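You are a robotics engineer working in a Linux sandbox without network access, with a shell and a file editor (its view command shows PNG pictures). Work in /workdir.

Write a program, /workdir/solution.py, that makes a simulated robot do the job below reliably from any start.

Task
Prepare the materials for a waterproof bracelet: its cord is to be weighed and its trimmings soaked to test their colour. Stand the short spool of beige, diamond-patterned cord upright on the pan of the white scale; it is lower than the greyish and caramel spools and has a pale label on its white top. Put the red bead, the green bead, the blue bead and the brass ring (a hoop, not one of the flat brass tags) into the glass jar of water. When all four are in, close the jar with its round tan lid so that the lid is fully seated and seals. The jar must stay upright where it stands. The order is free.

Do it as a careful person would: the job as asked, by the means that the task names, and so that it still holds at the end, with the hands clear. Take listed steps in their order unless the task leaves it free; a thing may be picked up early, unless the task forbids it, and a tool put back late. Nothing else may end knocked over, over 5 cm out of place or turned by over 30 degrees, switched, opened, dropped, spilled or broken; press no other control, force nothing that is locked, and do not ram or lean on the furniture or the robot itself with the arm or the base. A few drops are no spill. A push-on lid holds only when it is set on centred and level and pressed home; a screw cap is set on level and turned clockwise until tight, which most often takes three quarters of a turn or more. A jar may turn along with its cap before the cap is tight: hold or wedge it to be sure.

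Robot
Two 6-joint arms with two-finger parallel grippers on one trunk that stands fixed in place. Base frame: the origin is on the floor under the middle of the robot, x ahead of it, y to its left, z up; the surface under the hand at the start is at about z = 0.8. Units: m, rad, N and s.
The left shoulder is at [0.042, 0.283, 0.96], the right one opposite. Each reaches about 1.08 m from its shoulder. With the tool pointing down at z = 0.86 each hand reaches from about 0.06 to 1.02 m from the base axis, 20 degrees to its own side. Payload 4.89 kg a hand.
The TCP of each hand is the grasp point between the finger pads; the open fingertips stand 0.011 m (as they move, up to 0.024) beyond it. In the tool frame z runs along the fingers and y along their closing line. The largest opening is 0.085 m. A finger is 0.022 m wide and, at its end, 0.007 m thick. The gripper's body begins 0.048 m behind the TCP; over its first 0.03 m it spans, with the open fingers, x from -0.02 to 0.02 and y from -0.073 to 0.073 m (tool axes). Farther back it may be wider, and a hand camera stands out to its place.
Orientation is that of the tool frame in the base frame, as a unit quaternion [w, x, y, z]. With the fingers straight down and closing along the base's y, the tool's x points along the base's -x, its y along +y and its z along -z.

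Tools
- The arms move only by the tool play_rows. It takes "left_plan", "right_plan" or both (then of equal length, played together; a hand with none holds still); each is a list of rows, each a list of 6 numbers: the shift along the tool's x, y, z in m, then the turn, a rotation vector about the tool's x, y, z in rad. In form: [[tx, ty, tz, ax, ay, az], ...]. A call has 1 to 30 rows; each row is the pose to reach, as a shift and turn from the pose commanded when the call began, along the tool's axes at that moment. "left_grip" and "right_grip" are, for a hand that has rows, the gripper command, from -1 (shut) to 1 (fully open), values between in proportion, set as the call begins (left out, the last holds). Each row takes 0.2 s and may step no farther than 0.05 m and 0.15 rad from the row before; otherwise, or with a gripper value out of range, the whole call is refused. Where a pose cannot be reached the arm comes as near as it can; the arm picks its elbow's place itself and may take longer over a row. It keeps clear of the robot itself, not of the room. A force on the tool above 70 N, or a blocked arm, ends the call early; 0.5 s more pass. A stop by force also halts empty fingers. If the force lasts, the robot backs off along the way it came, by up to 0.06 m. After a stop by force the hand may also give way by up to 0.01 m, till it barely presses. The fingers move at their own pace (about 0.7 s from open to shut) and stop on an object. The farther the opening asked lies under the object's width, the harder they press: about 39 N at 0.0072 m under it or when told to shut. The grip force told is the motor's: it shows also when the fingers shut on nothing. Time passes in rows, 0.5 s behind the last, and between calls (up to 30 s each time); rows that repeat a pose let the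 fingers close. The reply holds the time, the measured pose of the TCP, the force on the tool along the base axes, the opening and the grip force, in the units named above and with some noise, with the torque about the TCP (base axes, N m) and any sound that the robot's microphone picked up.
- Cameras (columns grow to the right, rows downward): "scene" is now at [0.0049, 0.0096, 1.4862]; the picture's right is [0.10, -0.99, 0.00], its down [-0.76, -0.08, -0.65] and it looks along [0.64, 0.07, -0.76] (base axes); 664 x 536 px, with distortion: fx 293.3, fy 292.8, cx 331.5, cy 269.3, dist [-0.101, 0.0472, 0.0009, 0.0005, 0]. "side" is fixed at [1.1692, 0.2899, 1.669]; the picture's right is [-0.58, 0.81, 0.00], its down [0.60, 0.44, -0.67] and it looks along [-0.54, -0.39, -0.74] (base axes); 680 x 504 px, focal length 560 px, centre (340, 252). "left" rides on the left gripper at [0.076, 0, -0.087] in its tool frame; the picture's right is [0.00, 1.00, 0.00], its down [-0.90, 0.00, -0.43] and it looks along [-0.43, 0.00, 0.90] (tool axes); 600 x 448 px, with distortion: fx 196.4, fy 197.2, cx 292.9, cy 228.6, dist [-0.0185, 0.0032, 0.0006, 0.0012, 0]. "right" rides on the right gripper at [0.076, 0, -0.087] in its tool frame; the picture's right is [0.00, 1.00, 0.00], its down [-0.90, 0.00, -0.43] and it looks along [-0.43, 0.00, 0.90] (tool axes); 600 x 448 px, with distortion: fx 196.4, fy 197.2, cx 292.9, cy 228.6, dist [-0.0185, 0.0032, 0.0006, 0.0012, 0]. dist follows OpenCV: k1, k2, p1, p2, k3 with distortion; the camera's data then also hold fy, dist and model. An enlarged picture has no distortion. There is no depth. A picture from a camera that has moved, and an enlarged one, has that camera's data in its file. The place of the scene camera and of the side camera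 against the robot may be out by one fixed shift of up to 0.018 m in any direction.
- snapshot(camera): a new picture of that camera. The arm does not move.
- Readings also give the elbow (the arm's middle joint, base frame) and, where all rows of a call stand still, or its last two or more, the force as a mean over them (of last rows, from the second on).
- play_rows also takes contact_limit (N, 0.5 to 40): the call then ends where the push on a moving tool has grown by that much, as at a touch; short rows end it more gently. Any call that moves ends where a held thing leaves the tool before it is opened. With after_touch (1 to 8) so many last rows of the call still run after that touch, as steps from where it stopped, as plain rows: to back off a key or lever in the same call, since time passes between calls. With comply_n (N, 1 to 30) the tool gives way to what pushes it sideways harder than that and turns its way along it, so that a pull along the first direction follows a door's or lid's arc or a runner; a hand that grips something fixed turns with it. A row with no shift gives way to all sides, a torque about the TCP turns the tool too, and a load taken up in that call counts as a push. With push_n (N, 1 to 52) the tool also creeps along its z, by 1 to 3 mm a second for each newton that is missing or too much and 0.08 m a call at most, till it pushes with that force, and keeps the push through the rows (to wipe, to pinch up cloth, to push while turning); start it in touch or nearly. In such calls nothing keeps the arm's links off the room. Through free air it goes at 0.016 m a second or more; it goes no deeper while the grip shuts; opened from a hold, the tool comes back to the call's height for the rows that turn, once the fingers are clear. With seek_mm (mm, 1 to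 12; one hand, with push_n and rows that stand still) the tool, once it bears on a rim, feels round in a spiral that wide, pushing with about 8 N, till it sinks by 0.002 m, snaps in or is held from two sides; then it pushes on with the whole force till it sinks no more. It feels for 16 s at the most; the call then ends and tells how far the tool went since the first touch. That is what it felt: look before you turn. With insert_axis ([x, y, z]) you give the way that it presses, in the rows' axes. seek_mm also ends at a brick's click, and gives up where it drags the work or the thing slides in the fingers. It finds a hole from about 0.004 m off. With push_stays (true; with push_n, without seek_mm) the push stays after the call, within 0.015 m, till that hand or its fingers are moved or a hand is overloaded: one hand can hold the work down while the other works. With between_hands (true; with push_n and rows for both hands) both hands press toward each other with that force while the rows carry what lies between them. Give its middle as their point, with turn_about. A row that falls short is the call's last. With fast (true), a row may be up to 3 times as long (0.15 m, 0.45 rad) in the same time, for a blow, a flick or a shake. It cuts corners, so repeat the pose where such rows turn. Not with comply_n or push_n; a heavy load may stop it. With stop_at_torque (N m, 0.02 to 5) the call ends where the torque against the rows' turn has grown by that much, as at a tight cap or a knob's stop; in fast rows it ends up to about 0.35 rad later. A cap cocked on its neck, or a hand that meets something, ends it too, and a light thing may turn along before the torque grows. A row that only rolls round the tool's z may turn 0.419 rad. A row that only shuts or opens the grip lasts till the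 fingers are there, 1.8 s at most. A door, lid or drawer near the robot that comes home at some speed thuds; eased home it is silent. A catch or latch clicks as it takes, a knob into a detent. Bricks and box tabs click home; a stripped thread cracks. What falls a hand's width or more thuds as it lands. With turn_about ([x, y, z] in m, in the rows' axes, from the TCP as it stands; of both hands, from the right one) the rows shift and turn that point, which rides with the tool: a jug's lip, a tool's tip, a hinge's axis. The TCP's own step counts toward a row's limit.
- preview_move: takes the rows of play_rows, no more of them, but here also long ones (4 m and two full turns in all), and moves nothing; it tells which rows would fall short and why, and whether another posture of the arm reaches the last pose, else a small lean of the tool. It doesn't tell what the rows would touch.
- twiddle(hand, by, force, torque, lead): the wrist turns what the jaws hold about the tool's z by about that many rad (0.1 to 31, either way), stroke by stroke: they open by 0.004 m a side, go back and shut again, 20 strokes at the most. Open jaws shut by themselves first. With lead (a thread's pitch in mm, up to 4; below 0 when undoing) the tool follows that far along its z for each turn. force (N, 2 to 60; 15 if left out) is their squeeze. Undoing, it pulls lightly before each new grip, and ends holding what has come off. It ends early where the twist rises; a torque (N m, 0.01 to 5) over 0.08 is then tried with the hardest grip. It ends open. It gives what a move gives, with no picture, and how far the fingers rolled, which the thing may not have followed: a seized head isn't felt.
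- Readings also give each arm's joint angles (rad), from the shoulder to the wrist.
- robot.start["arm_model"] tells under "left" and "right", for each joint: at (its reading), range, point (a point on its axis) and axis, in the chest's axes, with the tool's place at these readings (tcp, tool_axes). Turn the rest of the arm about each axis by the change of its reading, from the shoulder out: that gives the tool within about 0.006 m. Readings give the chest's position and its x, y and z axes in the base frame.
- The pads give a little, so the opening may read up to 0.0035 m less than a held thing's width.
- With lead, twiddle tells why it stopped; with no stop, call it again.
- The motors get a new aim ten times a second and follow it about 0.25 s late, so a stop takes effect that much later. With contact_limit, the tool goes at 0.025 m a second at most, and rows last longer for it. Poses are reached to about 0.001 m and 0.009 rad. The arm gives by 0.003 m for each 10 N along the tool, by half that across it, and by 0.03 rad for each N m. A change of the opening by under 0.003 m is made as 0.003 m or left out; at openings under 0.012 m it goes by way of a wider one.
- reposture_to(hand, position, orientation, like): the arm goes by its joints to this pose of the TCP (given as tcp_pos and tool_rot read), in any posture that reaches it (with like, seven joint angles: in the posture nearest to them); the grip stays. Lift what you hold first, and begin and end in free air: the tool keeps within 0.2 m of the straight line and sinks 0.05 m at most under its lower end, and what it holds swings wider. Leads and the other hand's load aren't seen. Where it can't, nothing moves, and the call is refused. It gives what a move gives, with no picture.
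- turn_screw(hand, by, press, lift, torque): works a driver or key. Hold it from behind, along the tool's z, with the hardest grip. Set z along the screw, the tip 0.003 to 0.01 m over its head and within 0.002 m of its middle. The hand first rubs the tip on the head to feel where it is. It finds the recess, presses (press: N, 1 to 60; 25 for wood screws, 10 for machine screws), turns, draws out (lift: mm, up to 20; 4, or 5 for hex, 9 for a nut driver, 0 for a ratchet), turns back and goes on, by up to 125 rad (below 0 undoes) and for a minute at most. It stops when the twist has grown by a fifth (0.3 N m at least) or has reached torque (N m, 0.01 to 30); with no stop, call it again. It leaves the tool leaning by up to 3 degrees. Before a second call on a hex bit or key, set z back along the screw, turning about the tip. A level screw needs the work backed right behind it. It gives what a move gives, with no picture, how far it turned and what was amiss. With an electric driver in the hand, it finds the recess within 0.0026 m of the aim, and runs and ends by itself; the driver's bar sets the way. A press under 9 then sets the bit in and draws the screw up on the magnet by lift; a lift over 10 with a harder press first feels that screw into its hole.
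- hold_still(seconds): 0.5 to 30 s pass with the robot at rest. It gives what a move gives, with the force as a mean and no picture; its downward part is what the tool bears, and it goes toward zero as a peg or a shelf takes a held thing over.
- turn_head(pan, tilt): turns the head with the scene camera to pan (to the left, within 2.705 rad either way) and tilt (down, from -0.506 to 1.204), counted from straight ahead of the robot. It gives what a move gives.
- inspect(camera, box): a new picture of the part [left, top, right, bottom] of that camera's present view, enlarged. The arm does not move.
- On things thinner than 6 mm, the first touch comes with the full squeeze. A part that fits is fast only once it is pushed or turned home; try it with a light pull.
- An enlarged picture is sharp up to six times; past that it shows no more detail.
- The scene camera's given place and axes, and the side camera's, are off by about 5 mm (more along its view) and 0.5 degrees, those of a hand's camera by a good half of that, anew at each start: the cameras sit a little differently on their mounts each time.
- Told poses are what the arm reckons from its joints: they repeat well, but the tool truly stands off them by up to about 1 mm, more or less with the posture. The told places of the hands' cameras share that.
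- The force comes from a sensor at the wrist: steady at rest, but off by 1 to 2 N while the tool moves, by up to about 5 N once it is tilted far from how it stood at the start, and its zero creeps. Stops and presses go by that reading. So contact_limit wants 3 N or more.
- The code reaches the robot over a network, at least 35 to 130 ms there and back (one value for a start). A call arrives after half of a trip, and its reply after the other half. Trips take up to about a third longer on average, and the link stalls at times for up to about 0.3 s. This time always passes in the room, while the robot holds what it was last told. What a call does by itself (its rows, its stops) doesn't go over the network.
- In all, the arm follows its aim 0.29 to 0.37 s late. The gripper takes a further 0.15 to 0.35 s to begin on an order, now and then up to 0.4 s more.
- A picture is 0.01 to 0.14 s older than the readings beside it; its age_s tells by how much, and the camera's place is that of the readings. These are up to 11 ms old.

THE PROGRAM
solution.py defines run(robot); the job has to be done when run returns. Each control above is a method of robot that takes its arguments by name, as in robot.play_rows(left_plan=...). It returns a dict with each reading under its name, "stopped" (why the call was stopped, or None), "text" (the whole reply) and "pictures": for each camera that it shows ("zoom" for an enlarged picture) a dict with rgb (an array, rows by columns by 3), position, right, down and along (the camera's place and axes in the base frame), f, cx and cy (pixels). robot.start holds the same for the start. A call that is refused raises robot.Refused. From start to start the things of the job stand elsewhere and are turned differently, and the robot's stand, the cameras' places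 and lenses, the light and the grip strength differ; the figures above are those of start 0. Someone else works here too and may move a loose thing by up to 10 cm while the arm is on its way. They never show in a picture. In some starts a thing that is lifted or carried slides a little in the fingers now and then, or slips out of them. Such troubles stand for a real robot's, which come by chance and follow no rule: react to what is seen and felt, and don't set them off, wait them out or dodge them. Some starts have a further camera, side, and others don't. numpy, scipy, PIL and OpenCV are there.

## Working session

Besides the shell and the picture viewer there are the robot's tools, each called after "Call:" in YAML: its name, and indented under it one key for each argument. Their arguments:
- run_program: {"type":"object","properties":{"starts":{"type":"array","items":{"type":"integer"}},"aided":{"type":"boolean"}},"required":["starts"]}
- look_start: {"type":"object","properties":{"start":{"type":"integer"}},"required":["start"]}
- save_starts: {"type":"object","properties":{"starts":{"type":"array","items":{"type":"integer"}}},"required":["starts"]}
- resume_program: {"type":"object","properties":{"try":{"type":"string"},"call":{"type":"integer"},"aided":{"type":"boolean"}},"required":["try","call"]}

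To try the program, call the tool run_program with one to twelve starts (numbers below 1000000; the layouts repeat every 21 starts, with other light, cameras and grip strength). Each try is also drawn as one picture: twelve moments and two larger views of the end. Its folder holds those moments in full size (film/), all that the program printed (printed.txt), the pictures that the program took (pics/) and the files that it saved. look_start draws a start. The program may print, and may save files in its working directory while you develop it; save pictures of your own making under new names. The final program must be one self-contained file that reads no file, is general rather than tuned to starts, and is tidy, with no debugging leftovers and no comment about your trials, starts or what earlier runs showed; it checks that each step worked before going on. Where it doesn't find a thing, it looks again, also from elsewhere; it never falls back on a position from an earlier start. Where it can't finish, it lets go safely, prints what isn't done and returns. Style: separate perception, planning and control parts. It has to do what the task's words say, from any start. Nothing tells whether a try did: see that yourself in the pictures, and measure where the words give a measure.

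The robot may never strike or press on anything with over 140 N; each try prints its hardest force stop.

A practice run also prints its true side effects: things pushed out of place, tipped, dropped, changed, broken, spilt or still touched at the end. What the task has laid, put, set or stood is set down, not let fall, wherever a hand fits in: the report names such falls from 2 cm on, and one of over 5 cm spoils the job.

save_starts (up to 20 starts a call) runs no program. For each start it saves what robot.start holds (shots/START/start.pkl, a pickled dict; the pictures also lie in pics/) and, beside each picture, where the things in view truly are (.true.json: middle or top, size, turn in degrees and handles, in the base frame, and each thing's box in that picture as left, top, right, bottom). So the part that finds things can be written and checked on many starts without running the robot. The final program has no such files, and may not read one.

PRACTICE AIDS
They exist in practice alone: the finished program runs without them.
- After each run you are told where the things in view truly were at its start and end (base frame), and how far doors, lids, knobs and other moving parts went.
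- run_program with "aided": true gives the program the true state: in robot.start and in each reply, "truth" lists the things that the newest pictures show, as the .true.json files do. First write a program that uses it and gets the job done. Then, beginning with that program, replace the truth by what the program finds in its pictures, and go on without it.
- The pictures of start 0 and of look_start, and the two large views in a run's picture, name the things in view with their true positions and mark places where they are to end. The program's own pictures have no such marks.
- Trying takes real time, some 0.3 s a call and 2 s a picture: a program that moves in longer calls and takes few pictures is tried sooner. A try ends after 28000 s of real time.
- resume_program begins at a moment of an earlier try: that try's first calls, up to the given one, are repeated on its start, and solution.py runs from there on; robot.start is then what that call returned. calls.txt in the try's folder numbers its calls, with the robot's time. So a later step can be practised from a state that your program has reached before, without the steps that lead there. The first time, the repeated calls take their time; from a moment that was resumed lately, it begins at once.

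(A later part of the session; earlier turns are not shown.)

View /tmp/a.png

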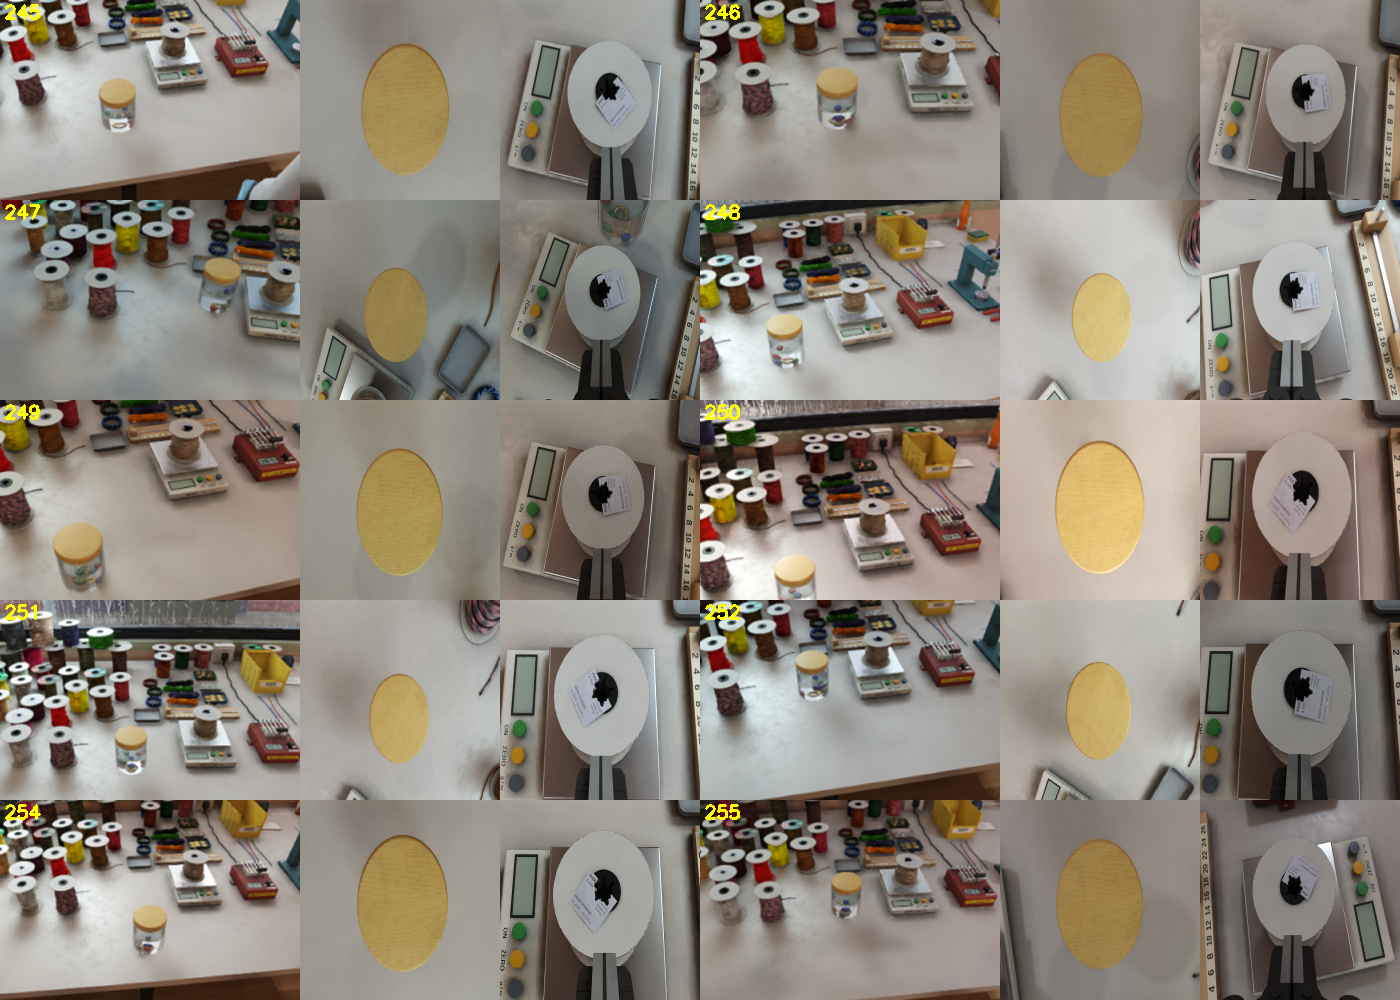

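Call:
run_program:
  starts: [253,256,257,258,259,260,261,262,263,264,265]

```text
start 253: the program ran to its end; ended at 529 s after 256 calls; force stops 0; side effects: none; picture: runs/045_start253/film.png
truly, at the start (base frame, m): beige diamond cord spool middle [0.871, 0.109, 0.843], turned -81.0 degrees; scale pan top [0.828, -0.325, 0.844], turned -90.0 degrees; red bead middle [0.451, 0.333, 0.808], turned -95.0 degrees; glass storage jar middle [0.834, -0.045, 0.857], turned -12.0 degrees; green bead middle [0.671, 0.417, 0.808], turned 148.0 degrees; blue bead middle [0.648, -0.098, 0.808], turned 30.0 degrees; brass lead ring middle [0.518, -0.025, 0.802], turned -149.0 degrees; lid middle [0.55, -0.23, 0.813], turned -90.0 degrees; scale's ON key middle [0.713, -0.335, 0.838], slid to -0.0 (shut 0.0, open 0.004); scale's ZERO key middle [0.713, -0.363, 0.838], slid to -0.0 (shut 0.0, open 0.004); scale's gram and metre key middle [0.713, -0.391, 0.838], slid to -0.0 (shut 0.0, open 0.004); pink camouflage cord spool middle [0.728, 0.168, 0.859], turned -63.0 degrees; white cord spool middle [0.747, 0.316, 0.856], turned -90.0 degrees; cord scale middle [0.795, -0.325, 0.815], turned -90.0 degrees; scale pan middle [0.828, -0.325, 0.841], slid to -0.0 (shut -0.002, open 0.008)
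truly, at the end (base frame, m): beige diamond cord spool middle [0.833, -0.327, 0.887], turned -81.0 degrees; scale pan top [0.828, -0.325, 0.844], turned -90.0 degrees; red bead middle [0.855, -0.018, 0.815], turned -45.0 degrees; glass storage jar middle [0.834, -0.045, 0.857], turned -12.0 degrees; green bead middle [0.808, -0.07, 0.815], turned 96.0 degrees; blue bead middle [0.8, -0.035, 0.813], turned 47.0 degrees; brass lead ring middle [0.833, -0.044, 0.807], turned -154.0 degrees; sealer's switch middle [0.732, -0.604, 0.858], slid to 0.0 (shut 0.0, open 0.016); sealer's wire guard middle [0.797, -0.575, 0.882], turned to -0.0 degrees (shut 0.0, open 105.0); scale's gram and metre key middle [0.713, -0.391, 0.838], slid to -0.0 (shut 0.0, open 0.004)
truly, parts that move: scale's ON key slides from 0 (shut) to 4 (open) mm: -0 at the start, -0 to -0 on the way, -0 at the end; scale's ZERO key slides from 0 (shut) to 4 (open) mm: -0 at the start, -0 to -0 on the way, -0 at the end; scale's gram and metre key slides from 0 (shut) to 4 (open) mm: -0 at the start, -0 to -0 on the way, -0 at the end; scale pan slides from -2 (shut) to 8 (open) mm: -0 at the start, -0 to 0.6 on the way, 0.4 at the end; sealer's switch slides from 0 (shut) to 16 (open) mm: 0 at the start, 0 to 0 on the way, 0 at the end; sealer's wire guard turns from 0 (shut) to 105 (open) degrees: -0 at the start, -0 to -0 on the way, -0 at the end; jig's thumb screw turns from 0 (shut) to 90 (open) degrees: 0 at the start, 0 to 0 on the way, 0 at the end; jig's sliding post slides from 0 (shut) to 80 (open) mm: 0 at the start, 0 to 0 on the way, 0 at the end
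All done.

start 256: the program ran to its end; ended at 562 s after 274 calls; force stops 0; side effects: none; picture: runs/045_start256/film.png
truly, at the start (base frame, m): beige diamond cord spool middle [0.96, -0.009, 0.843], turned -93.0 degrees; scale pan top [0.928, -0.375, 0.844], turned -90.0 degrees; red bead middle [0.519, 0.062, 0.808], turned 132.0 degrees; glass storage jar middle [0.819, -0.161, 0.857], turned 47.0 degrees; green bead middle [0.607, 0.38, 0.808], turned -151.0 degrees; blue bead middle [0.588, 0.138, 0.808], turned 49.0 degrees; brass lead ring middle [0.612, -0.012, 0.802], turned 67.0 degrees; lid middle [0.65, -0.28, 0.813], turned -90.0 degrees; pink camouflage cord spool middle [0.828, 0.118, 0.859], turned -63.0 degrees; white cord spool middle [0.847, 0.266, 0.856], turned -90.0 degrees
truly, at the end (base frame, m): beige diamond cord spool middle [0.928, -0.372, 0.887], turned -90.0 degrees; scale pan top [0.928, -0.375, 0.844], turned -90.0 degrees; red bead middle [0.816, -0.186, 0.815], turned 117.0 degrees; glass storage jar middle [0.819, -0.161, 0.857], turned 47.0 degrees; green bead middle [0.797, -0.171, 0.815], turned 65.0 degrees; blue bead middle [0.848, -0.141, 0.815], turned 111.0 degrees; brass lead ring middle [0.821, -0.165, 0.807], turned 65.0 degrees
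truly, parts that move: scale's ON key slides from 0 (shut) to 4 (open) mm: -0 at the start, -0 to -0 on the way, -0 at the end; scale's ZERO key slides from 0 (shut) to 4 (open) mm: -0 at the start, -0 to -0 on the way, -0 at the end; scale's gram and metre key slides from 0 (shut) to 4 (open) mm: -0 at the start, -0 to -0 on the way, -0 at the end; scale pan slides from -2 (shut) to 8 (open) mm: -0 at the start, -0 to 0.4 on the way, 0.4 at the end; sealer's wire guard turns from 0 (shut) to 105 (open) degrees: -0 at the start, -0 to -0 on the way, -0 at the end; sealer's switch slides from 0 (shut) to 16 (open) mm: 0 at the start, 0 to 0 on the way, 0 at the end; jig's thumb screw turns from 0 (shut) to 90 (open) degrees: 0 at the start, 0 to 0 on the way, 0 at the end; jig's sliding post slides from 0 (shut) to 80 (open) mm: 0 at the start, 0 to 0 on the way, 0 at the end
blue bead in the jar: the fingers did not close on it
All done.

start 257: the program ran to its end; ended at 520 s after 258 calls; force stops 0; side effects: none; picture: runs/045_start257/film.png
truly, at the start (base frame, m): beige diamond cord spool middle [0.876, 0.111, 0.843], turned 0.0 degrees; scale pan top [0.828, -0.275, 0.844], turned -90.0 degrees; red bead middle [0.555, 0.296, 0.808], turned 11.0 degrees; glass storage jar middle [0.604, -0.032, 0.857], turned 155.0 degrees; green bead middle [0.614, 0.295, 0.808], turned -49.0 degrees; blue bead middle [0.403, -0.12, 0.808], turned -18.0 degrees; brass lead ring middle [0.396, 0.056, 0.802], turned 120.0 degrees; lid middle [0.55, -0.18, 0.813], turned -90.0 degrees; pink camouflage cord spool middle [0.728, 0.218, 0.859], turned -63.0 degrees; scale's ON key middle [0.713, -0.285, 0.838], slid to -0.0 (shut 0.0, open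 0.004); scale's ZERO key middle [0.713, -0.313, 0.838], slid to -0.0 (shut 0.0, open 0.004); scale's gram and metre key middle [0.713, -0.341, 0.838], slid to -0.0 (shut 0.0, open 0.004); white cord spool middle [0.747, 0.366, 0.856], turned -90.0 degrees
truly, at the end (base frame, m): beige diamond cord spool middle [0.829, -0.275, 0.887], turned -8.0 degrees; scale pan top [0.828, -0.275, 0.844], turned -90.0 degrees; red bead middle [0.612, -0.012, 0.815], turned -8.0 degrees; glass storage jar middle [0.604, -0.032, 0.857], turned 155.0 degrees; green bead middle [0.582, -0.06, 0.813], turned -67.0 degrees; blue bead middle [0.614, -0.035, 0.817], turned -19.0 degrees; brass lead ring middle [0.603, -0.032, 0.807], turned 120.0 degrees; sealer's switch middle [0.732, -0.554, 0.858], slid to 0.0 (shut 0.0, open 0.016); press lever middle [0.83, -0.805, 1.07], turned to -0.0 degrees (shut 0.0, open 72.0); sealer's wire guard middle [0.797, -0.525, 0.882], turned to -0.0 degrees (shut 0.0, open 105.0); press ram middle [0.795, -0.77, 0.93], slid to 0.0 (shut -0.001, open 0.024)
truly, parts that move: scale's ON key slides from 0 (shut) to 4 (open) mm: -0 at the start, -0 to -0 on the way, -0 at the end; scale's ZERO key slides from 0 (shut) to 4 (open) mm: -0 at the start, -0 to -0 on the way, -0 at the end; scale's gram and metre key slides from 0 (shut) to 4 (open) mm: -0 at the start, -0 to -0 on the way, -0 at the end; sealer's switch slides from 0 (shut) to 16 (open) mm: 0 at the start, 0 to 0 on the way, 0 at the end; press lever turns from 0 (shut) to 72 (open) degrees: -0 at the start, -0 to -0 on the way, -0 at the end; sealer's wire guard turns from 0 (shut) to 105 (open) degrees: -0 at the start, -0 to -0 on the way, -0 at the end; press ram slides from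 -1 (shut) to 24 (open) mm: 0 at the start, 0 to 0 on the way, 0 at the end; scale pan slides from -2 (shut) to 8 (open) mm: -0 at the start, -0 to 0.6 on the way, 0.4 at the end
All done.

start 258: the program ran to its end; ended at 487 s after 250 calls; force stops 0; side effects: none; picture: runs/045_start258/film.png
truly, at the start (base frame, m): beige diamond cord spool middle [0.887, 0.14, 0.843], turned -82.0 degrees; scale pan top [0.829, -0.225, 0.844], turned -90.0 degrees; red bead middle [0.405, 0.05, 0.808], turned 55.0 degrees; glass storage jar middle [0.649, 0.101, 0.857], turned -116.0 degrees; green bead middle [0.556, 0.467, 0.808], turned -14.0 degrees; blue bead middle [0.487, 0.102, 0.808], turned -154.0 degrees; brass lead ring middle [0.484, 0.021, 0.802], turned 134.0 degrees; white cord spool middle [0.747, 0.416, 0.856], turned -90.0 degrees; pink camouflage cord spool middle [0.728, 0.268, 0.859], turned -63.0 degrees; pink camouflage cord end middle [0.784, 0.272, 0.804]; lid middle [0.55, -0.13, 0.813], turned -90.0 degrees; fuchsia cord spool middle [0.891, 0.451, 0.843], turned -52.0 degrees; neon red cord spool middle [0.945, 0.318, 0.856], turned -69.0 degrees; scale's ON key middle [0.713, -0.235, 0.838], slid to -0.0 (shut 0.0, open 0.004)
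truly, at the end (base frame, m): beige diamond cord spool middle [0.83, -0.222, 0.887], turned -101.0 degrees; scale pan top [0.828, -0.225, 0.844], turned -90.0 degrees; red bead middle [0.644, 0.132, 0.813], turned -111.0 degrees; glass storage jar middle [0.649, 0.101, 0.857], turned -116.0 degrees; green bead middle [0.643, 0.092, 0.817], turned -30.0 degrees; blue bead middle [0.617, 0.113, 0.815], turned -88.0 degrees; brass lead ring middle [0.65, 0.1, 0.807], turned 139.0 degrees; press lever middle [0.83, -0.755, 1.07], turned to -0.0 degrees (shut 0.0, open 72.0); sealer's switch middle [0.732, -0.504, 0.858], slid to 0.0 (shut 0.0, open 0.016); press ram middle [0.795, -0.72, 0.93], slid to 0.0 (shut -0.001, open 0.024); sealer's wire guard middle [0.798, -0.475, 0.882], turned to -0.0 degrees (shut 0.0, open 105.0); white cord spool middle [0.747, 0.416, 0.856], turned -90.0 degrees
truly, parts that move: scale's ON key slides from 0 (shut) to 4 (open) mm: -0 at the start, -0 to -0 on the way, -0 at the end; press lever turns from 0 (shut) to 72 (open) degrees: -0 at the start, -0 to -0 on the way, -0 at the end; sealer's switch slides from 0 (shut) to 16 (open) mm: 0 at the start, 0 to 0 on the way, 0 at the end; press ram slides from -1 (shut) to 24 (open) mm: 0 at the start, 0 to 0 on the way, 0 at the end; sealer's wire guard turns from 0 (shut) to 105 (open) degrees: -0 at the start, -0 to -0 on the way, -0 at the end; scale's ZERO key slides from 0 (shut) to 4 (open) mm: -0 at the start, -0 to -0 on the way, -0 at the end; scale's gram and metre key slides from 0 (shut) to 4 (open) mm: -0 at the start, -0 to -0 on the way, -0 at the end; scale pan slides from -2 (shut) to 8 (open) mm: -0 at the start, -0 to 0.4 on the way, 0.4 at the end
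All done.

start 259: the program ran to its end; ended at 538 s after 272 calls; force stops 0; side effects: none; picture: runs/045_start259/film.png
truly, at the start (base frame, m): beige diamond cord spool middle [0.94, 0.165, 0.843], turned 79.0 degrees; scale pan top [0.878, -0.225, 0.844], turned -90.0 degrees; red bead middle [0.501, 0.212, 0.808], turned -127.0 degrees; glass storage jar middle [0.772, 0.05, 0.857], turned -69.0 degrees; green bead middle [0.487, 0.463, 0.808], turned -41.0 degrees; blue bead middle [0.533, 0.171, 0.808], turned -165.0 degrees; brass lead ring middle [0.596, -0.043, 0.802], turned -125.0 degrees; pink camouflage cord spool middle [0.778, 0.268, 0.859], turned -63.0 degrees; lid middle [0.6, -0.13, 0.813], turned -90.0 degrees
truly, at the end (base frame, m): beige diamond cord spool middle [0.881, -0.224, 0.887], turned 58.0 degrees; scale pan top [0.878, -0.225, 0.844], turned -90.0 degrees; red bead middle [0.799, 0.065, 0.813], turned -128.0 degrees; glass storage jar middle [0.772, 0.05, 0.857], turned -69.0 degrees; green bead middle [0.752, 0.061, 0.815], turned 3.0 degrees; blue bead middle [0.771, 0.046, 0.815], turned -135.0 degrees; brass lead ring middle [0.772, 0.048, 0.807], turned -125.0 degrees; sealer's switch middle [0.782, -0.504, 0.858], slid to 0.0 (shut 0.0, open 0.016); press lever middle [0.88, -0.755, 1.07], turned to -0.0 degrees (shut 0.0, open 72.0)
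truly, parts that move: sealer's switch slides from 0 (shut) to 16 (open) mm: 0 at the start, 0 to 0 on the way, 0 at the end; press lever turns from 0 (shut) to 72 (open) degrees: -0 at the start, -0 to -0 on the way, -0 at the end; scale's ON key slides from 0 (shut) to 4 (open) mm: -0 at the start, -0 to -0 on the way, -0 at the end; scale's ZERO key slides from 0 (shut) to 4 (open) mm: -0 at the start, -0 to -0 on the way, -0 at the end; scale's gram and metre key slides from 0 (shut) to 4 (open) mm: -0 at the start, -0 to -0 on the way, -0 at the end; scale pan slides from -2 (shut) to 8 (open) mm: -0 at the start, -0 to 0.5 on the way, 0.4 at the end; sealer's wire guard turns from 0 (shut) to 105 (open) degrees: -0 at the start, -0 to -0 on the way, -0 at the end; jig's thumb screw turns from 0 (shut) to 90 (open) degrees: 0 at the start, 0 to 0 on the way, 0 at the end
red bead in the jar: the fingers did not close on it
All done.

start 260: the program ran to its end; ended at 553 s after 271 calls; force stops 0; side effects: none; picture: runs/045_start260/film.png
truly, at the start (base frame, m): beige diamond cord spool middle [0.869, 0.179, 0.845], turned -77.0 degrees; scale pan top [0.828, -0.225, 0.844], turned -90.0 degrees; red bead middle [0.476, 0.471, 0.808], turned 127.0 degrees; glass storage jar middle [0.584, -0.001, 0.857], turned -93.0 degrees; green bead middle [0.554, 0.459, 0.808], turned 151.0 degrees; blue bead middle [0.504, 0.229, 0.808], turned -113.0 degrees; brass lead ring middle [0.419, 0.225, 0.802], turned -104.0 degrees; lid middle [0.55, -0.13, 0.813], turned -90.0 degrees
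truly, at the end (base frame, m): beige diamond cord spool middle [0.83, -0.223, 0.887], turned -107.0 degrees; scale pan top [0.828, -0.225, 0.844], turned -90.0 degrees; red bead middle [0.593, -0.033, 0.815], turned -85.0 degrees; glass storage jar middle [0.584, -0.001, 0.857], turned -92.0 degrees; green bead middle [0.577, 0.004, 0.817], turned 148.0 degrees; blue bead middle [0.588, -0.012, 0.817], turned -138.0 degrees; brass lead ring middle [0.584, -0.002, 0.807], turned -107.0 degrees; press lever middle [0.83, -0.755, 1.07], turned to -0.0 degrees (shut 0.0, open 72.0); sealer's switch middle [0.732, -0.504, 0.858], slid to 0.0 (shut 0.0, open 0.016); press ram middle [0.795, -0.72, 0.93], slid to 0.0 (shut -0.001, open 0.024); sealer's wire guard middle [0.797, -0.475, 0.882], turned to -0.0 degrees (shut 0.0, open 105.0); white cord spool middle [0.747, 0.416, 0.856], turned -90.0 degrees
truly, parts that move: press lever turns from 0 (shut) to 72 (open) degrees: -0 at the start, -0 to -0 on the way, -0 at the end; sealer's switch slides from 0 (shut) to 16 (open) mm: 0 at the start, 0 to 0 on the way, 0 at the end; press ram slides from -1 (shut) to 24 (open) mm: 0 at the start, 0 to 0 on the way, 0 at the end; sealer's wire guard turns from 0 (shut) to 105 (open) degrees: -0 at the start, -0 to -0 on the way, -0 at the end; scale's ON key slides from 0 (shut) to 4 (open) mm: -0 at the start, -0 to -0 on the way, -0 at the end; scale's ZERO key slides from 0 (shut) to 4 (open) mm: -0 at the start, -0 to -0 on the way, -0 at the end; scale's gram and metre key slides from 0 (shut) to 4 (open) mm: -0 at the start, -0 to -0 on the way, -0 at the end; scale pan slides from -2 (shut) to 8 (open) mm: -0 at the start, -0 to 0.6 on the way, 0.4 at the end
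All done.

start 261: the program ran to its end; ended at 498 s after 252 calls; force stops 0; side effects: none; picture: runs/045_start261/film.png
truly, at the start (base frame, m): beige diamond cord spool middle [0.871, 0.209, 0.843], turned -81.0 degrees; scale pan top [0.828, -0.225, 0.844], turned -90.0 degrees; red bead middle [0.425, 0.321, 0.808], turned 91.0 degrees; glass storage jar middle [0.672, 0.098, 0.857], turned -92.0 degrees; green bead middle [0.482, 0.171, 0.808], turned -179.0 degrees; blue bead middle [0.584, 0.193, 0.808], turned 128.0 degrees; brass lead ring middle [0.491, -0.222, 0.802], turned -16.0 degrees; lid middle [0.55, -0.13, 0.813], turned -90.0 degrees; scale's ON key middle [0.713, -0.235, 0.838], slid to -0.0 (shut 0.0, open 0.004); scale's ZERO key middle [0.713, -0.263, 0.838], slid to -0.0 (shut 0.0, open 0.004); pink camouflage cord spool middle [0.728, 0.268, 0.859], turned -63.0 degrees; scale's gram and metre key middle [0.713, -0.291, 0.838], slid to -0.0 (shut 0.0, open 0.004)
truly, at the end (base frame, m): beige diamond cord spool middle [0.829, -0.225, 0.887], turned -160.0 degrees; scale pan top [0.828, -0.225, 0.844], turned -90.0 degrees; red bead middle [0.641, 0.08, 0.813], turned 106.0 degrees; glass storage jar middle [0.672, 0.098, 0.857], turned -92.0 degrees; green bead middle [0.696, 0.119, 0.815], turned 114.0 degrees; blue bead middle [0.659, 0.097, 0.817], turned 173.0 degrees; brass lead ring middle [0.671, 0.098, 0.807], turned -20.0 degrees; press lever middle [0.83, -0.755, 1.07], turned to -0.0 degrees (shut 0.0, open 72.0); sealer's switch middle [0.732, -0.504, 0.858], slid to 0.0 (shut 0.0, open 0.016); press ram middle [0.795, -0.72, 0.93], slid to 0.0 (shut -0.001, open 0.024); sealer's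 wire guard middle [0.797, -0.475, 0.882], turned to -0.0 degrees (shut 0.0, open 105.0); white cord spool middle [0.747, 0.416, 0.856], turned -90.0 degrees
truly, parts that move: scale's ON key slides from 0 (shut) to 4 (open) mm: -0 at the start, -0 to -0 on the way, -0 at the end; scale's ZERO key slides from 0 (shut) to 4 (open) mm: -0 at the start, -0 to -0 on the way, -0 at the end; scale's gram and metre key slides from 0 (shut) to 4 (open) mm: -0 at the start, -0 to -0 on the way, -0 at the end; press lever turns from 0 (shut) to 72 (open) degrees: -0 at the start, -0 to -0 on the way, -0 at the end; sealer's switch slides from 0 (shut) to 16 (open) mm: 0 at the start, 0 to 0 on the way, 0 at the end; press ram slides from -1 (shut) to 24 (open) mm: 0 at the start, 0 to 0 on the way, 0 at the end; sealer's wire guard turns from 0 (shut) to 105 (open) degrees: -0 at the start, -0 to -0 on the way, -0 at the end; scale pan slides from -2 (shut) to 8 (open) mm: -0 at the start, -0 to 0.4 on the way, 0.4 at the end
All done.

start 262: the program ran to its end; ended at 539 s after 275 calls; force stops 0; side effects: none; picture: runs/045_start262/film.png
truly, at the start (base frame, m): beige diamond cord spool middle [0.822, 0.093, 0.843], turned -174.0 degrees; scale pan top [0.778, -0.275, 0.844], turned -90.0 degrees; red bead middle [0.337, -0.001, 0.808], turned 14.0 degrees; glass storage jar middle [0.527, 0.16, 0.857], turned -130.0 degrees; green bead middle [0.371, 0.227, 0.808], turned -168.0 degrees; blue bead middle [0.373, 0.155, 0.808], turned -106.0 degrees; brass lead ring middle [0.345, -0.156, 0.802], turned -83.0 degrees; white cord spool middle [0.697, 0.366, 0.856], turned -90.0 degrees; pink camouflage cord spool middle [0.678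, 0.218, 0.859], turned -63.0 degrees; fuchsia cord spool middle [0.841, 0.401, 0.843], turned -52.0 degrees; pink camouflage cord end middle [0.734, 0.222, 0.804]; neon red cord spool middle [0.895, 0.268, 0.856], turned -69.0 degrees; lid middle [0.5, -0.18, 0.813], turned -90.0 degrees; neon red cord end middle [0.894, 0.24, 0.805]; burgundy cord spool middle [0.955, 0.379, 0.844], turned -61.0 degrees
truly, at the end (base frame, m): beige diamond cord spool middle [0.783, -0.276, 0.887], turned -174.0 degrees; scale pan top [0.778, -0.275, 0.844], turned -90.0 degrees; red bead middle [0.518, 0.128, 0.815], turned -37.0 degrees; glass storage jar middle [0.527, 0.16, 0.857], turned -130.0 degrees; green bead middle [0.535, 0.138, 0.813], turned -138.0 degrees; blue bead middle [0.528, 0.16, 0.813], turned -98.0 degrees; brass lead ring middle [0.526, 0.159, 0.807], turned -79.0 degrees; sealer's switch middle [0.682, -0.554, 0.858], slid to 0.0 (shut 0.0, open 0.016); sealer's wire guard middle [0.747, -0.525, 0.882], turned to -0.0 degrees (shut 0.0, open 105.0); press ram middle [0.745, -0.77, 0.93], slid to 0.0 (shut -0.001, open 0.024); white cord spool middle [0.697, 0.366, 0.856], turned -90.0 degrees; scale's gram and metre key middle [0.663, -0.341, 0.838], slid to -0.0 (shut 0.0, open 0.004)
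truly, parts that move: sealer's switch slides from 0 (shut) to 16 (open) mm: 0 at the start, 0 to 0 on the way, 0 at the end; press lever turns from 0 (shut) to 72 (open) degrees: -0 at the start, -0 to -0 on the way, -0 at the end; sealer's wire guard turns from 0 (shut) to 105 (open) degrees: -0 at the start, -0 to -0 on the way, -0 at the end; press ram slides from -1 (shut) to 24 (open) mm: 0 at the start, 0 to 0 on the way, 0 at the end; scale's gram and metre key slides from 0 (shut) to 4 (open) mm: -0 at the start, -0 to -0 on the way, -0 at the end; scale's ON key slides from 0 (shut) to 4 (open) mm: -0 at the start, -0 to -0 on the way, -0 at the end; scale's ZERO key slides from 0 (shut) to 4 (open) mm: -0 at the start, -0 to -0 on the way, -0 at the end; scale pan slides from -2 (shut) to 8 (open) mm: -0 at the start, -0 to 0.4 on the way, 0.4 at the end
red bead in the jar: the fingers did not close on it
All done.

start 263: the program ran to its end; ended at 546 s after 285 calls; force stops 0; side effects: none; picture: runs/045_start263/film.png
truly, at the start (base frame, m): beige diamond cord spool middle [0.871, 0.209, 0.843], turned -81.0 degrees; scale pan top [0.829, -0.225, 0.844], turned -90.0 degrees; red bead middle [0.433, 0.063, 0.808], turned -151.0 degrees; glass storage jar middle [0.609, 0.113, 0.857], turned -70.0 degrees; green bead middle [0.381, 0.368, 0.808], turned -81.0 degrees; blue bead middle [0.587, -0.051, 0.808], turned -107.0 degrees; brass lead ring middle [0.637, -0.061, 0.802], turned 146.0 degrees; lid middle [0.55, -0.13, 0.813], turned -90.0 degrees; scale's ON key middle [0.713, -0.235, 0.838], slid to -0.0 (shut 0.0, open 0.004); scale's ZERO key middle [0.713, -0.263, 0.838], slid to -0.0 (shut 0.0, open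 0.004); scale's gram and metre key middle [0.713, -0.291, 0.838], slid to -0.0 (shut 0.0, open 0.004); pink camouflage cord spool middle [0.728, 0.268, 0.859], turned -63.0 degrees; cord scale middle [0.795, -0.225, 0.815], turned -90.0 degrees; scale pan middle [0.829, -0.225, 0.841], slid to -0.0 (shut -0.002, open 0.008); white cord spool middle [0.747, 0.416, 0.856], turned -90.0 degrees
truly, at the end (base frame, m): beige diamond cord spool middle [0.83, -0.223, 0.887], turned -160.0 degrees; scale pan top [0.828, -0.225, 0.844], turned -90.0 degrees; red bead middle [0.626, 0.093, 0.815], turned -143.0 degrees; glass storage jar middle [0.609, 0.113, 0.857], turned -70.0 degrees; green bead middle [0.608, 0.146, 0.813], turned -57.0 degrees; blue bead middle [0.644, 0.121, 0.815], turned -60.0 degrees; brass lead ring middle [0.611, 0.112, 0.807], turned 148.0 degrees; press lever middle [0.83, -0.755, 1.07], turned to -0.0 degrees (shut 0.0, open 72.0); sealer's switch middle [0.732, -0.504, 0.858], slid to 0.0 (shut 0.0, open 0.016); press ram middle [0.795, -0.72, 0.93], slid to 0.0 (shut -0.001, open 0.024); white cord spool middle [0.747, 0.416, 0.856], turned -90.0 degrees; sealer's wire guard middle [0.798, -0.475, 0.882], turned to -0.0 degrees (shut 0.0, open 105.0)
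truly, parts that move: scale's ON key slides from 0 (shut) to 4 (open) mm: -0 at the start, -0 to -0 on the way, -0 at the end; scale's ZERO key slides from 0 (shut) to 4 (open) mm: -0 at the start, -0 to -0 on the way, -0 at the end; scale's gram and metre key slides from 0 (shut) to 4 (open) mm: -0 at the start, -0 to -0 on the way, -0 at the end; scale pan slides from -2 (shut) to 8 (open) mm: -0 at the start, -0 to 0.5 on the way, 0.4 at the end; press lever turns from 0 (shut) to 72 (open) degrees: -0 at the start, -0 to -0 on the way, -0 at the end; sealer's switch slides from 0 (shut) to 16 (open) mm: 0 at the start, 0 to 0 on the way, 0 at the end; press ram slides from -1 (shut) to 24 (open) mm: 0 at the start, 0 to 0 on the way, 0 at the end; sealer's wire guard turns from 0 (shut) to 105 (open) degrees: -0 at the start, -0 to -0 on the way, -0 at the end
green bead in the jar: the fingers did not close on it
All done.

start 264: the program ran to its end; ended at 512 s after 263 calls; force stops 0; side effects: none; picture: runs/045_start264/film.png
truly, at the start (base frame, m): beige diamond cord spool middle [0.971, 0.259, 0.843], turned -81.0 degrees; scale pan top [0.928, -0.175, 0.844], turned -90.0 degrees; red bead middle [0.785, 0.107, 0.808], turned 51.0 degrees; glass storage jar middle [0.896, 0.137, 0.857], turned 91.0 degrees; green bead middle [0.768, 0.488, 0.808], turned -50.0 degrees; blue bead middle [0.611, 0.185, 0.808], turned 159.0 degrees; brass lead ring middle [0.511, 0.093, 0.802], turned -53.0 degrees; lid middle [0.65, -0.08, 0.813], turned -90.0 degrees
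truly, at the end (base frame, m): beige diamond cord spool middle [0.927, -0.174, 0.887], turned -111.0 degrees; scale pan top [0.928, -0.175, 0.844], turned -90.0 degrees; red bead middle [0.87, 0.112, 0.813], turned -101.0 degrees; glass storage jar middle [0.896, 0.137, 0.857], turned 91.0 degrees; green bead middle [0.861, 0.146, 0.813], turned -72.0 degrees; blue bead middle [0.896, 0.135, 0.815], turned 99.0 degrees; brass lead ring middle [0.897, 0.138, 0.807], turned -48.0 degrees
truly, parts that move: scale's ON key slides from 0 (shut) to 4 (open) mm: -0 at the start, -0 to -0 on the way, -0 at the end; scale's ZERO key slides from 0 (shut) to 4 (open) mm: -0 at the start, -0 to -0 on the way, -0 at the end; scale's gram and metre key slides from 0 (shut) to 4 (open) mm: -0 at the start, -0 to -0 on the way, -0 at the end; scale pan slides from -2 (shut) to 8 (open) mm: -0 at the start, -0 to 0.4 on the way, 0.4 at the end; sealer's wire guard turns from 0 (shut) to 105 (open) degrees: -0 at the start, -0 to -0 on the way, -0 at the end; sealer's switch slides from 0 (shut) to 16 (open) mm: 0 at the start, 0 to 0 on the way, 0 at the end; jig's thumb screw turns from 0 (shut) to 90 (open) degrees: 0 at the start, 0 to 0 on the way, 0 at the end; jig's sliding post slides from 0 (shut) to 80 (open) mm: 0 at the start, 0 to 0 on the way, 0 at the end
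All done.

start 265: the program ran to its end; ended at 549 s after 268 calls; force stops 0; side effects: none; picture: runs/045_start265/film.png
truly, at the start (base frame, m): beige diamond cord spool middle [0.921, 0.109, 0.843], turned -81.0 degrees; scale pan top [0.878, -0.325, 0.844], turned -90.0 degrees; red bead middle [0.493, 0.092, 0.808], turned 162.0 degrees; glass storage jar middle [0.821, -0.051, 0.857], turned -147.0 degrees; green bead middle [0.533, 0.181, 0.808], turned 69.0 degrees; blue bead middle [0.688, 0.034, 0.808], turned -163.0 degrees; brass lead ring middle [0.479, -0.125, 0.802], turned -168.0 degrees; pink camouflage cord spool middle [0.778, 0.168, 0.859], turned -63.0 degrees; lid middle [0.6, -0.23, 0.813], turned -90.0 degrees; white cord spool middle [0.797, 0.316, 0.856], turned -90.0 degrees
truly, at the end (base frame, m): beige diamond cord spool middle [0.879, -0.326, 0.887], turned -81.0 degrees; scale pan top [0.878, -0.325, 0.844], turned -90.0 degrees; red bead middle [0.833, -0.071, 0.815], turned -180.0 degrees; glass storage jar middle [0.821, -0.051, 0.857], turned -147.0 degrees; green bead middle [0.797, -0.067, 0.813], turned -172.0 degrees; blue bead middle [0.804, -0.026, 0.815], turned -61.0 degrees; brass lead ring middle [0.821, -0.05, 0.807], turned -166.0 degrees; sealer's switch middle [0.782, -0.604, 0.858], slid to 0.0 (shut 0.0, open 0.016)
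truly, parts that move: sealer's switch slides from 0 (shut) to 16 (open) mm: 0 at the start, 0 to 0 on the way, 0 at the end; scale's ON key slides from 0 (shut) to 4 (open) mm: -0 at the start, -0 to -0 on the way, -0 at the end; scale's ZERO key slides from 0 (shut) to 4 (open) mm: -0 at the start, -0 to -0 on the way, -0 at the end; scale's gram and metre key slides from 0 (shut) to 4 (open) mm: -0 at the start, -0 to -0 on the way, -0 at the end; scale pan slides from -2 (shut) to 8 (open) mm: -0 at the start, -0 to 0.5 on the way, 0.4 at the end; sealer's wire guard turns from 0 (shut) to 105 (open) degrees: -0 at the start, -0 to -0 on the way, -0 at the end; jig's thumb screw turns from 0 (shut) to 90 (open) degrees: 0 at the start, 0 to 0 on the way, 0 at the end; jig's sliding post slides from 0 (shut) to 80 (open) mm: 0 at the start, 0 to 0 on the way, 0 at the end
All done.
```

```bash
cd /workdir && md5sum solution.py dev/final_candidate.py && ls && ls -d */*045* 2>/dev/null | head -30
```

```text
19d630c5d79d6f28a00a4729b7a18507  solution.py
19d630c5d79d6f28a00a4729b7a18507  dev/final_candidate.py
dev
pics
runs
shots
solution.py
start0
runs/045_start253
runs/045_start256
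runs/045_start257
runs/045_start258
runs/045_start259
runs/045_start260
runs/045_start261
runs/045_start262
runs/045_start263
runs/045_start264
runs/045_start265
```

```bash
cd /workdir && ls runs/045_start253 runs/045_start253/film && ls runs/045_start253/pics | tail -14 && python3 - <<'E'
import glob,os
from PIL import Image, ImageDraw
runs=sorted(glob.glob('runs/045_start*'))
W,H=450,300
for part,rs in enumerate([runs[:6],runs[6:]]):
    sheet=Image.new('RGB',(W*3,H*len(rs)),'white')
    for i,r in enumerate(rs):
        film=sorted(glob.glob(r+'/film/*.png')+glob.glob(r+'/film/*.jpg'))
        pics=sorted(glob.glob(r+'/pics/*.png'))
        ims=[Image.open(film[-1]).convert('RGB').crop((220,90,445,240)),Image.open(pics[-5]).convert('RGB'),Image.open(pics[-3]).convert('RGB')]
        for j,im in enumerate(ims):
            s=min(W/im.width,H/im.height)
            sheet.paste(im.resize((int(im.width*s),int(im.height*s)),Image.LANCZOS),(j*W,i*H))
        ImageDraw.Draw(sheet).text((4,i*H+4),os.path.basename(r),fill=(255,0,0))
    sheet.save(f'dev/end045_{part}.png')
E
```

```text
runs/045_start253:
calls.txt
film
film.png
pics
printed.txt
solution.py

runs/045_start253/film:
00_0s.png
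01_34s.png
02_57s.png
03_78s.png
04_107s.png
05_139s.png
06_178s.png
07_226s.png
08_280s.png
09_351s.png
10_440s.png
11_529s.png
254_zoom.json
254_zoom.png
278_zoom.json
278_zoom.png
279_zoom.json
279_zoom.png
294_zoom.json
294_zoom.png
295_zoom.json
295_zoom.png
297_zoom.json
297_zoom.png
298_zoom.json
298_zoom.png
```

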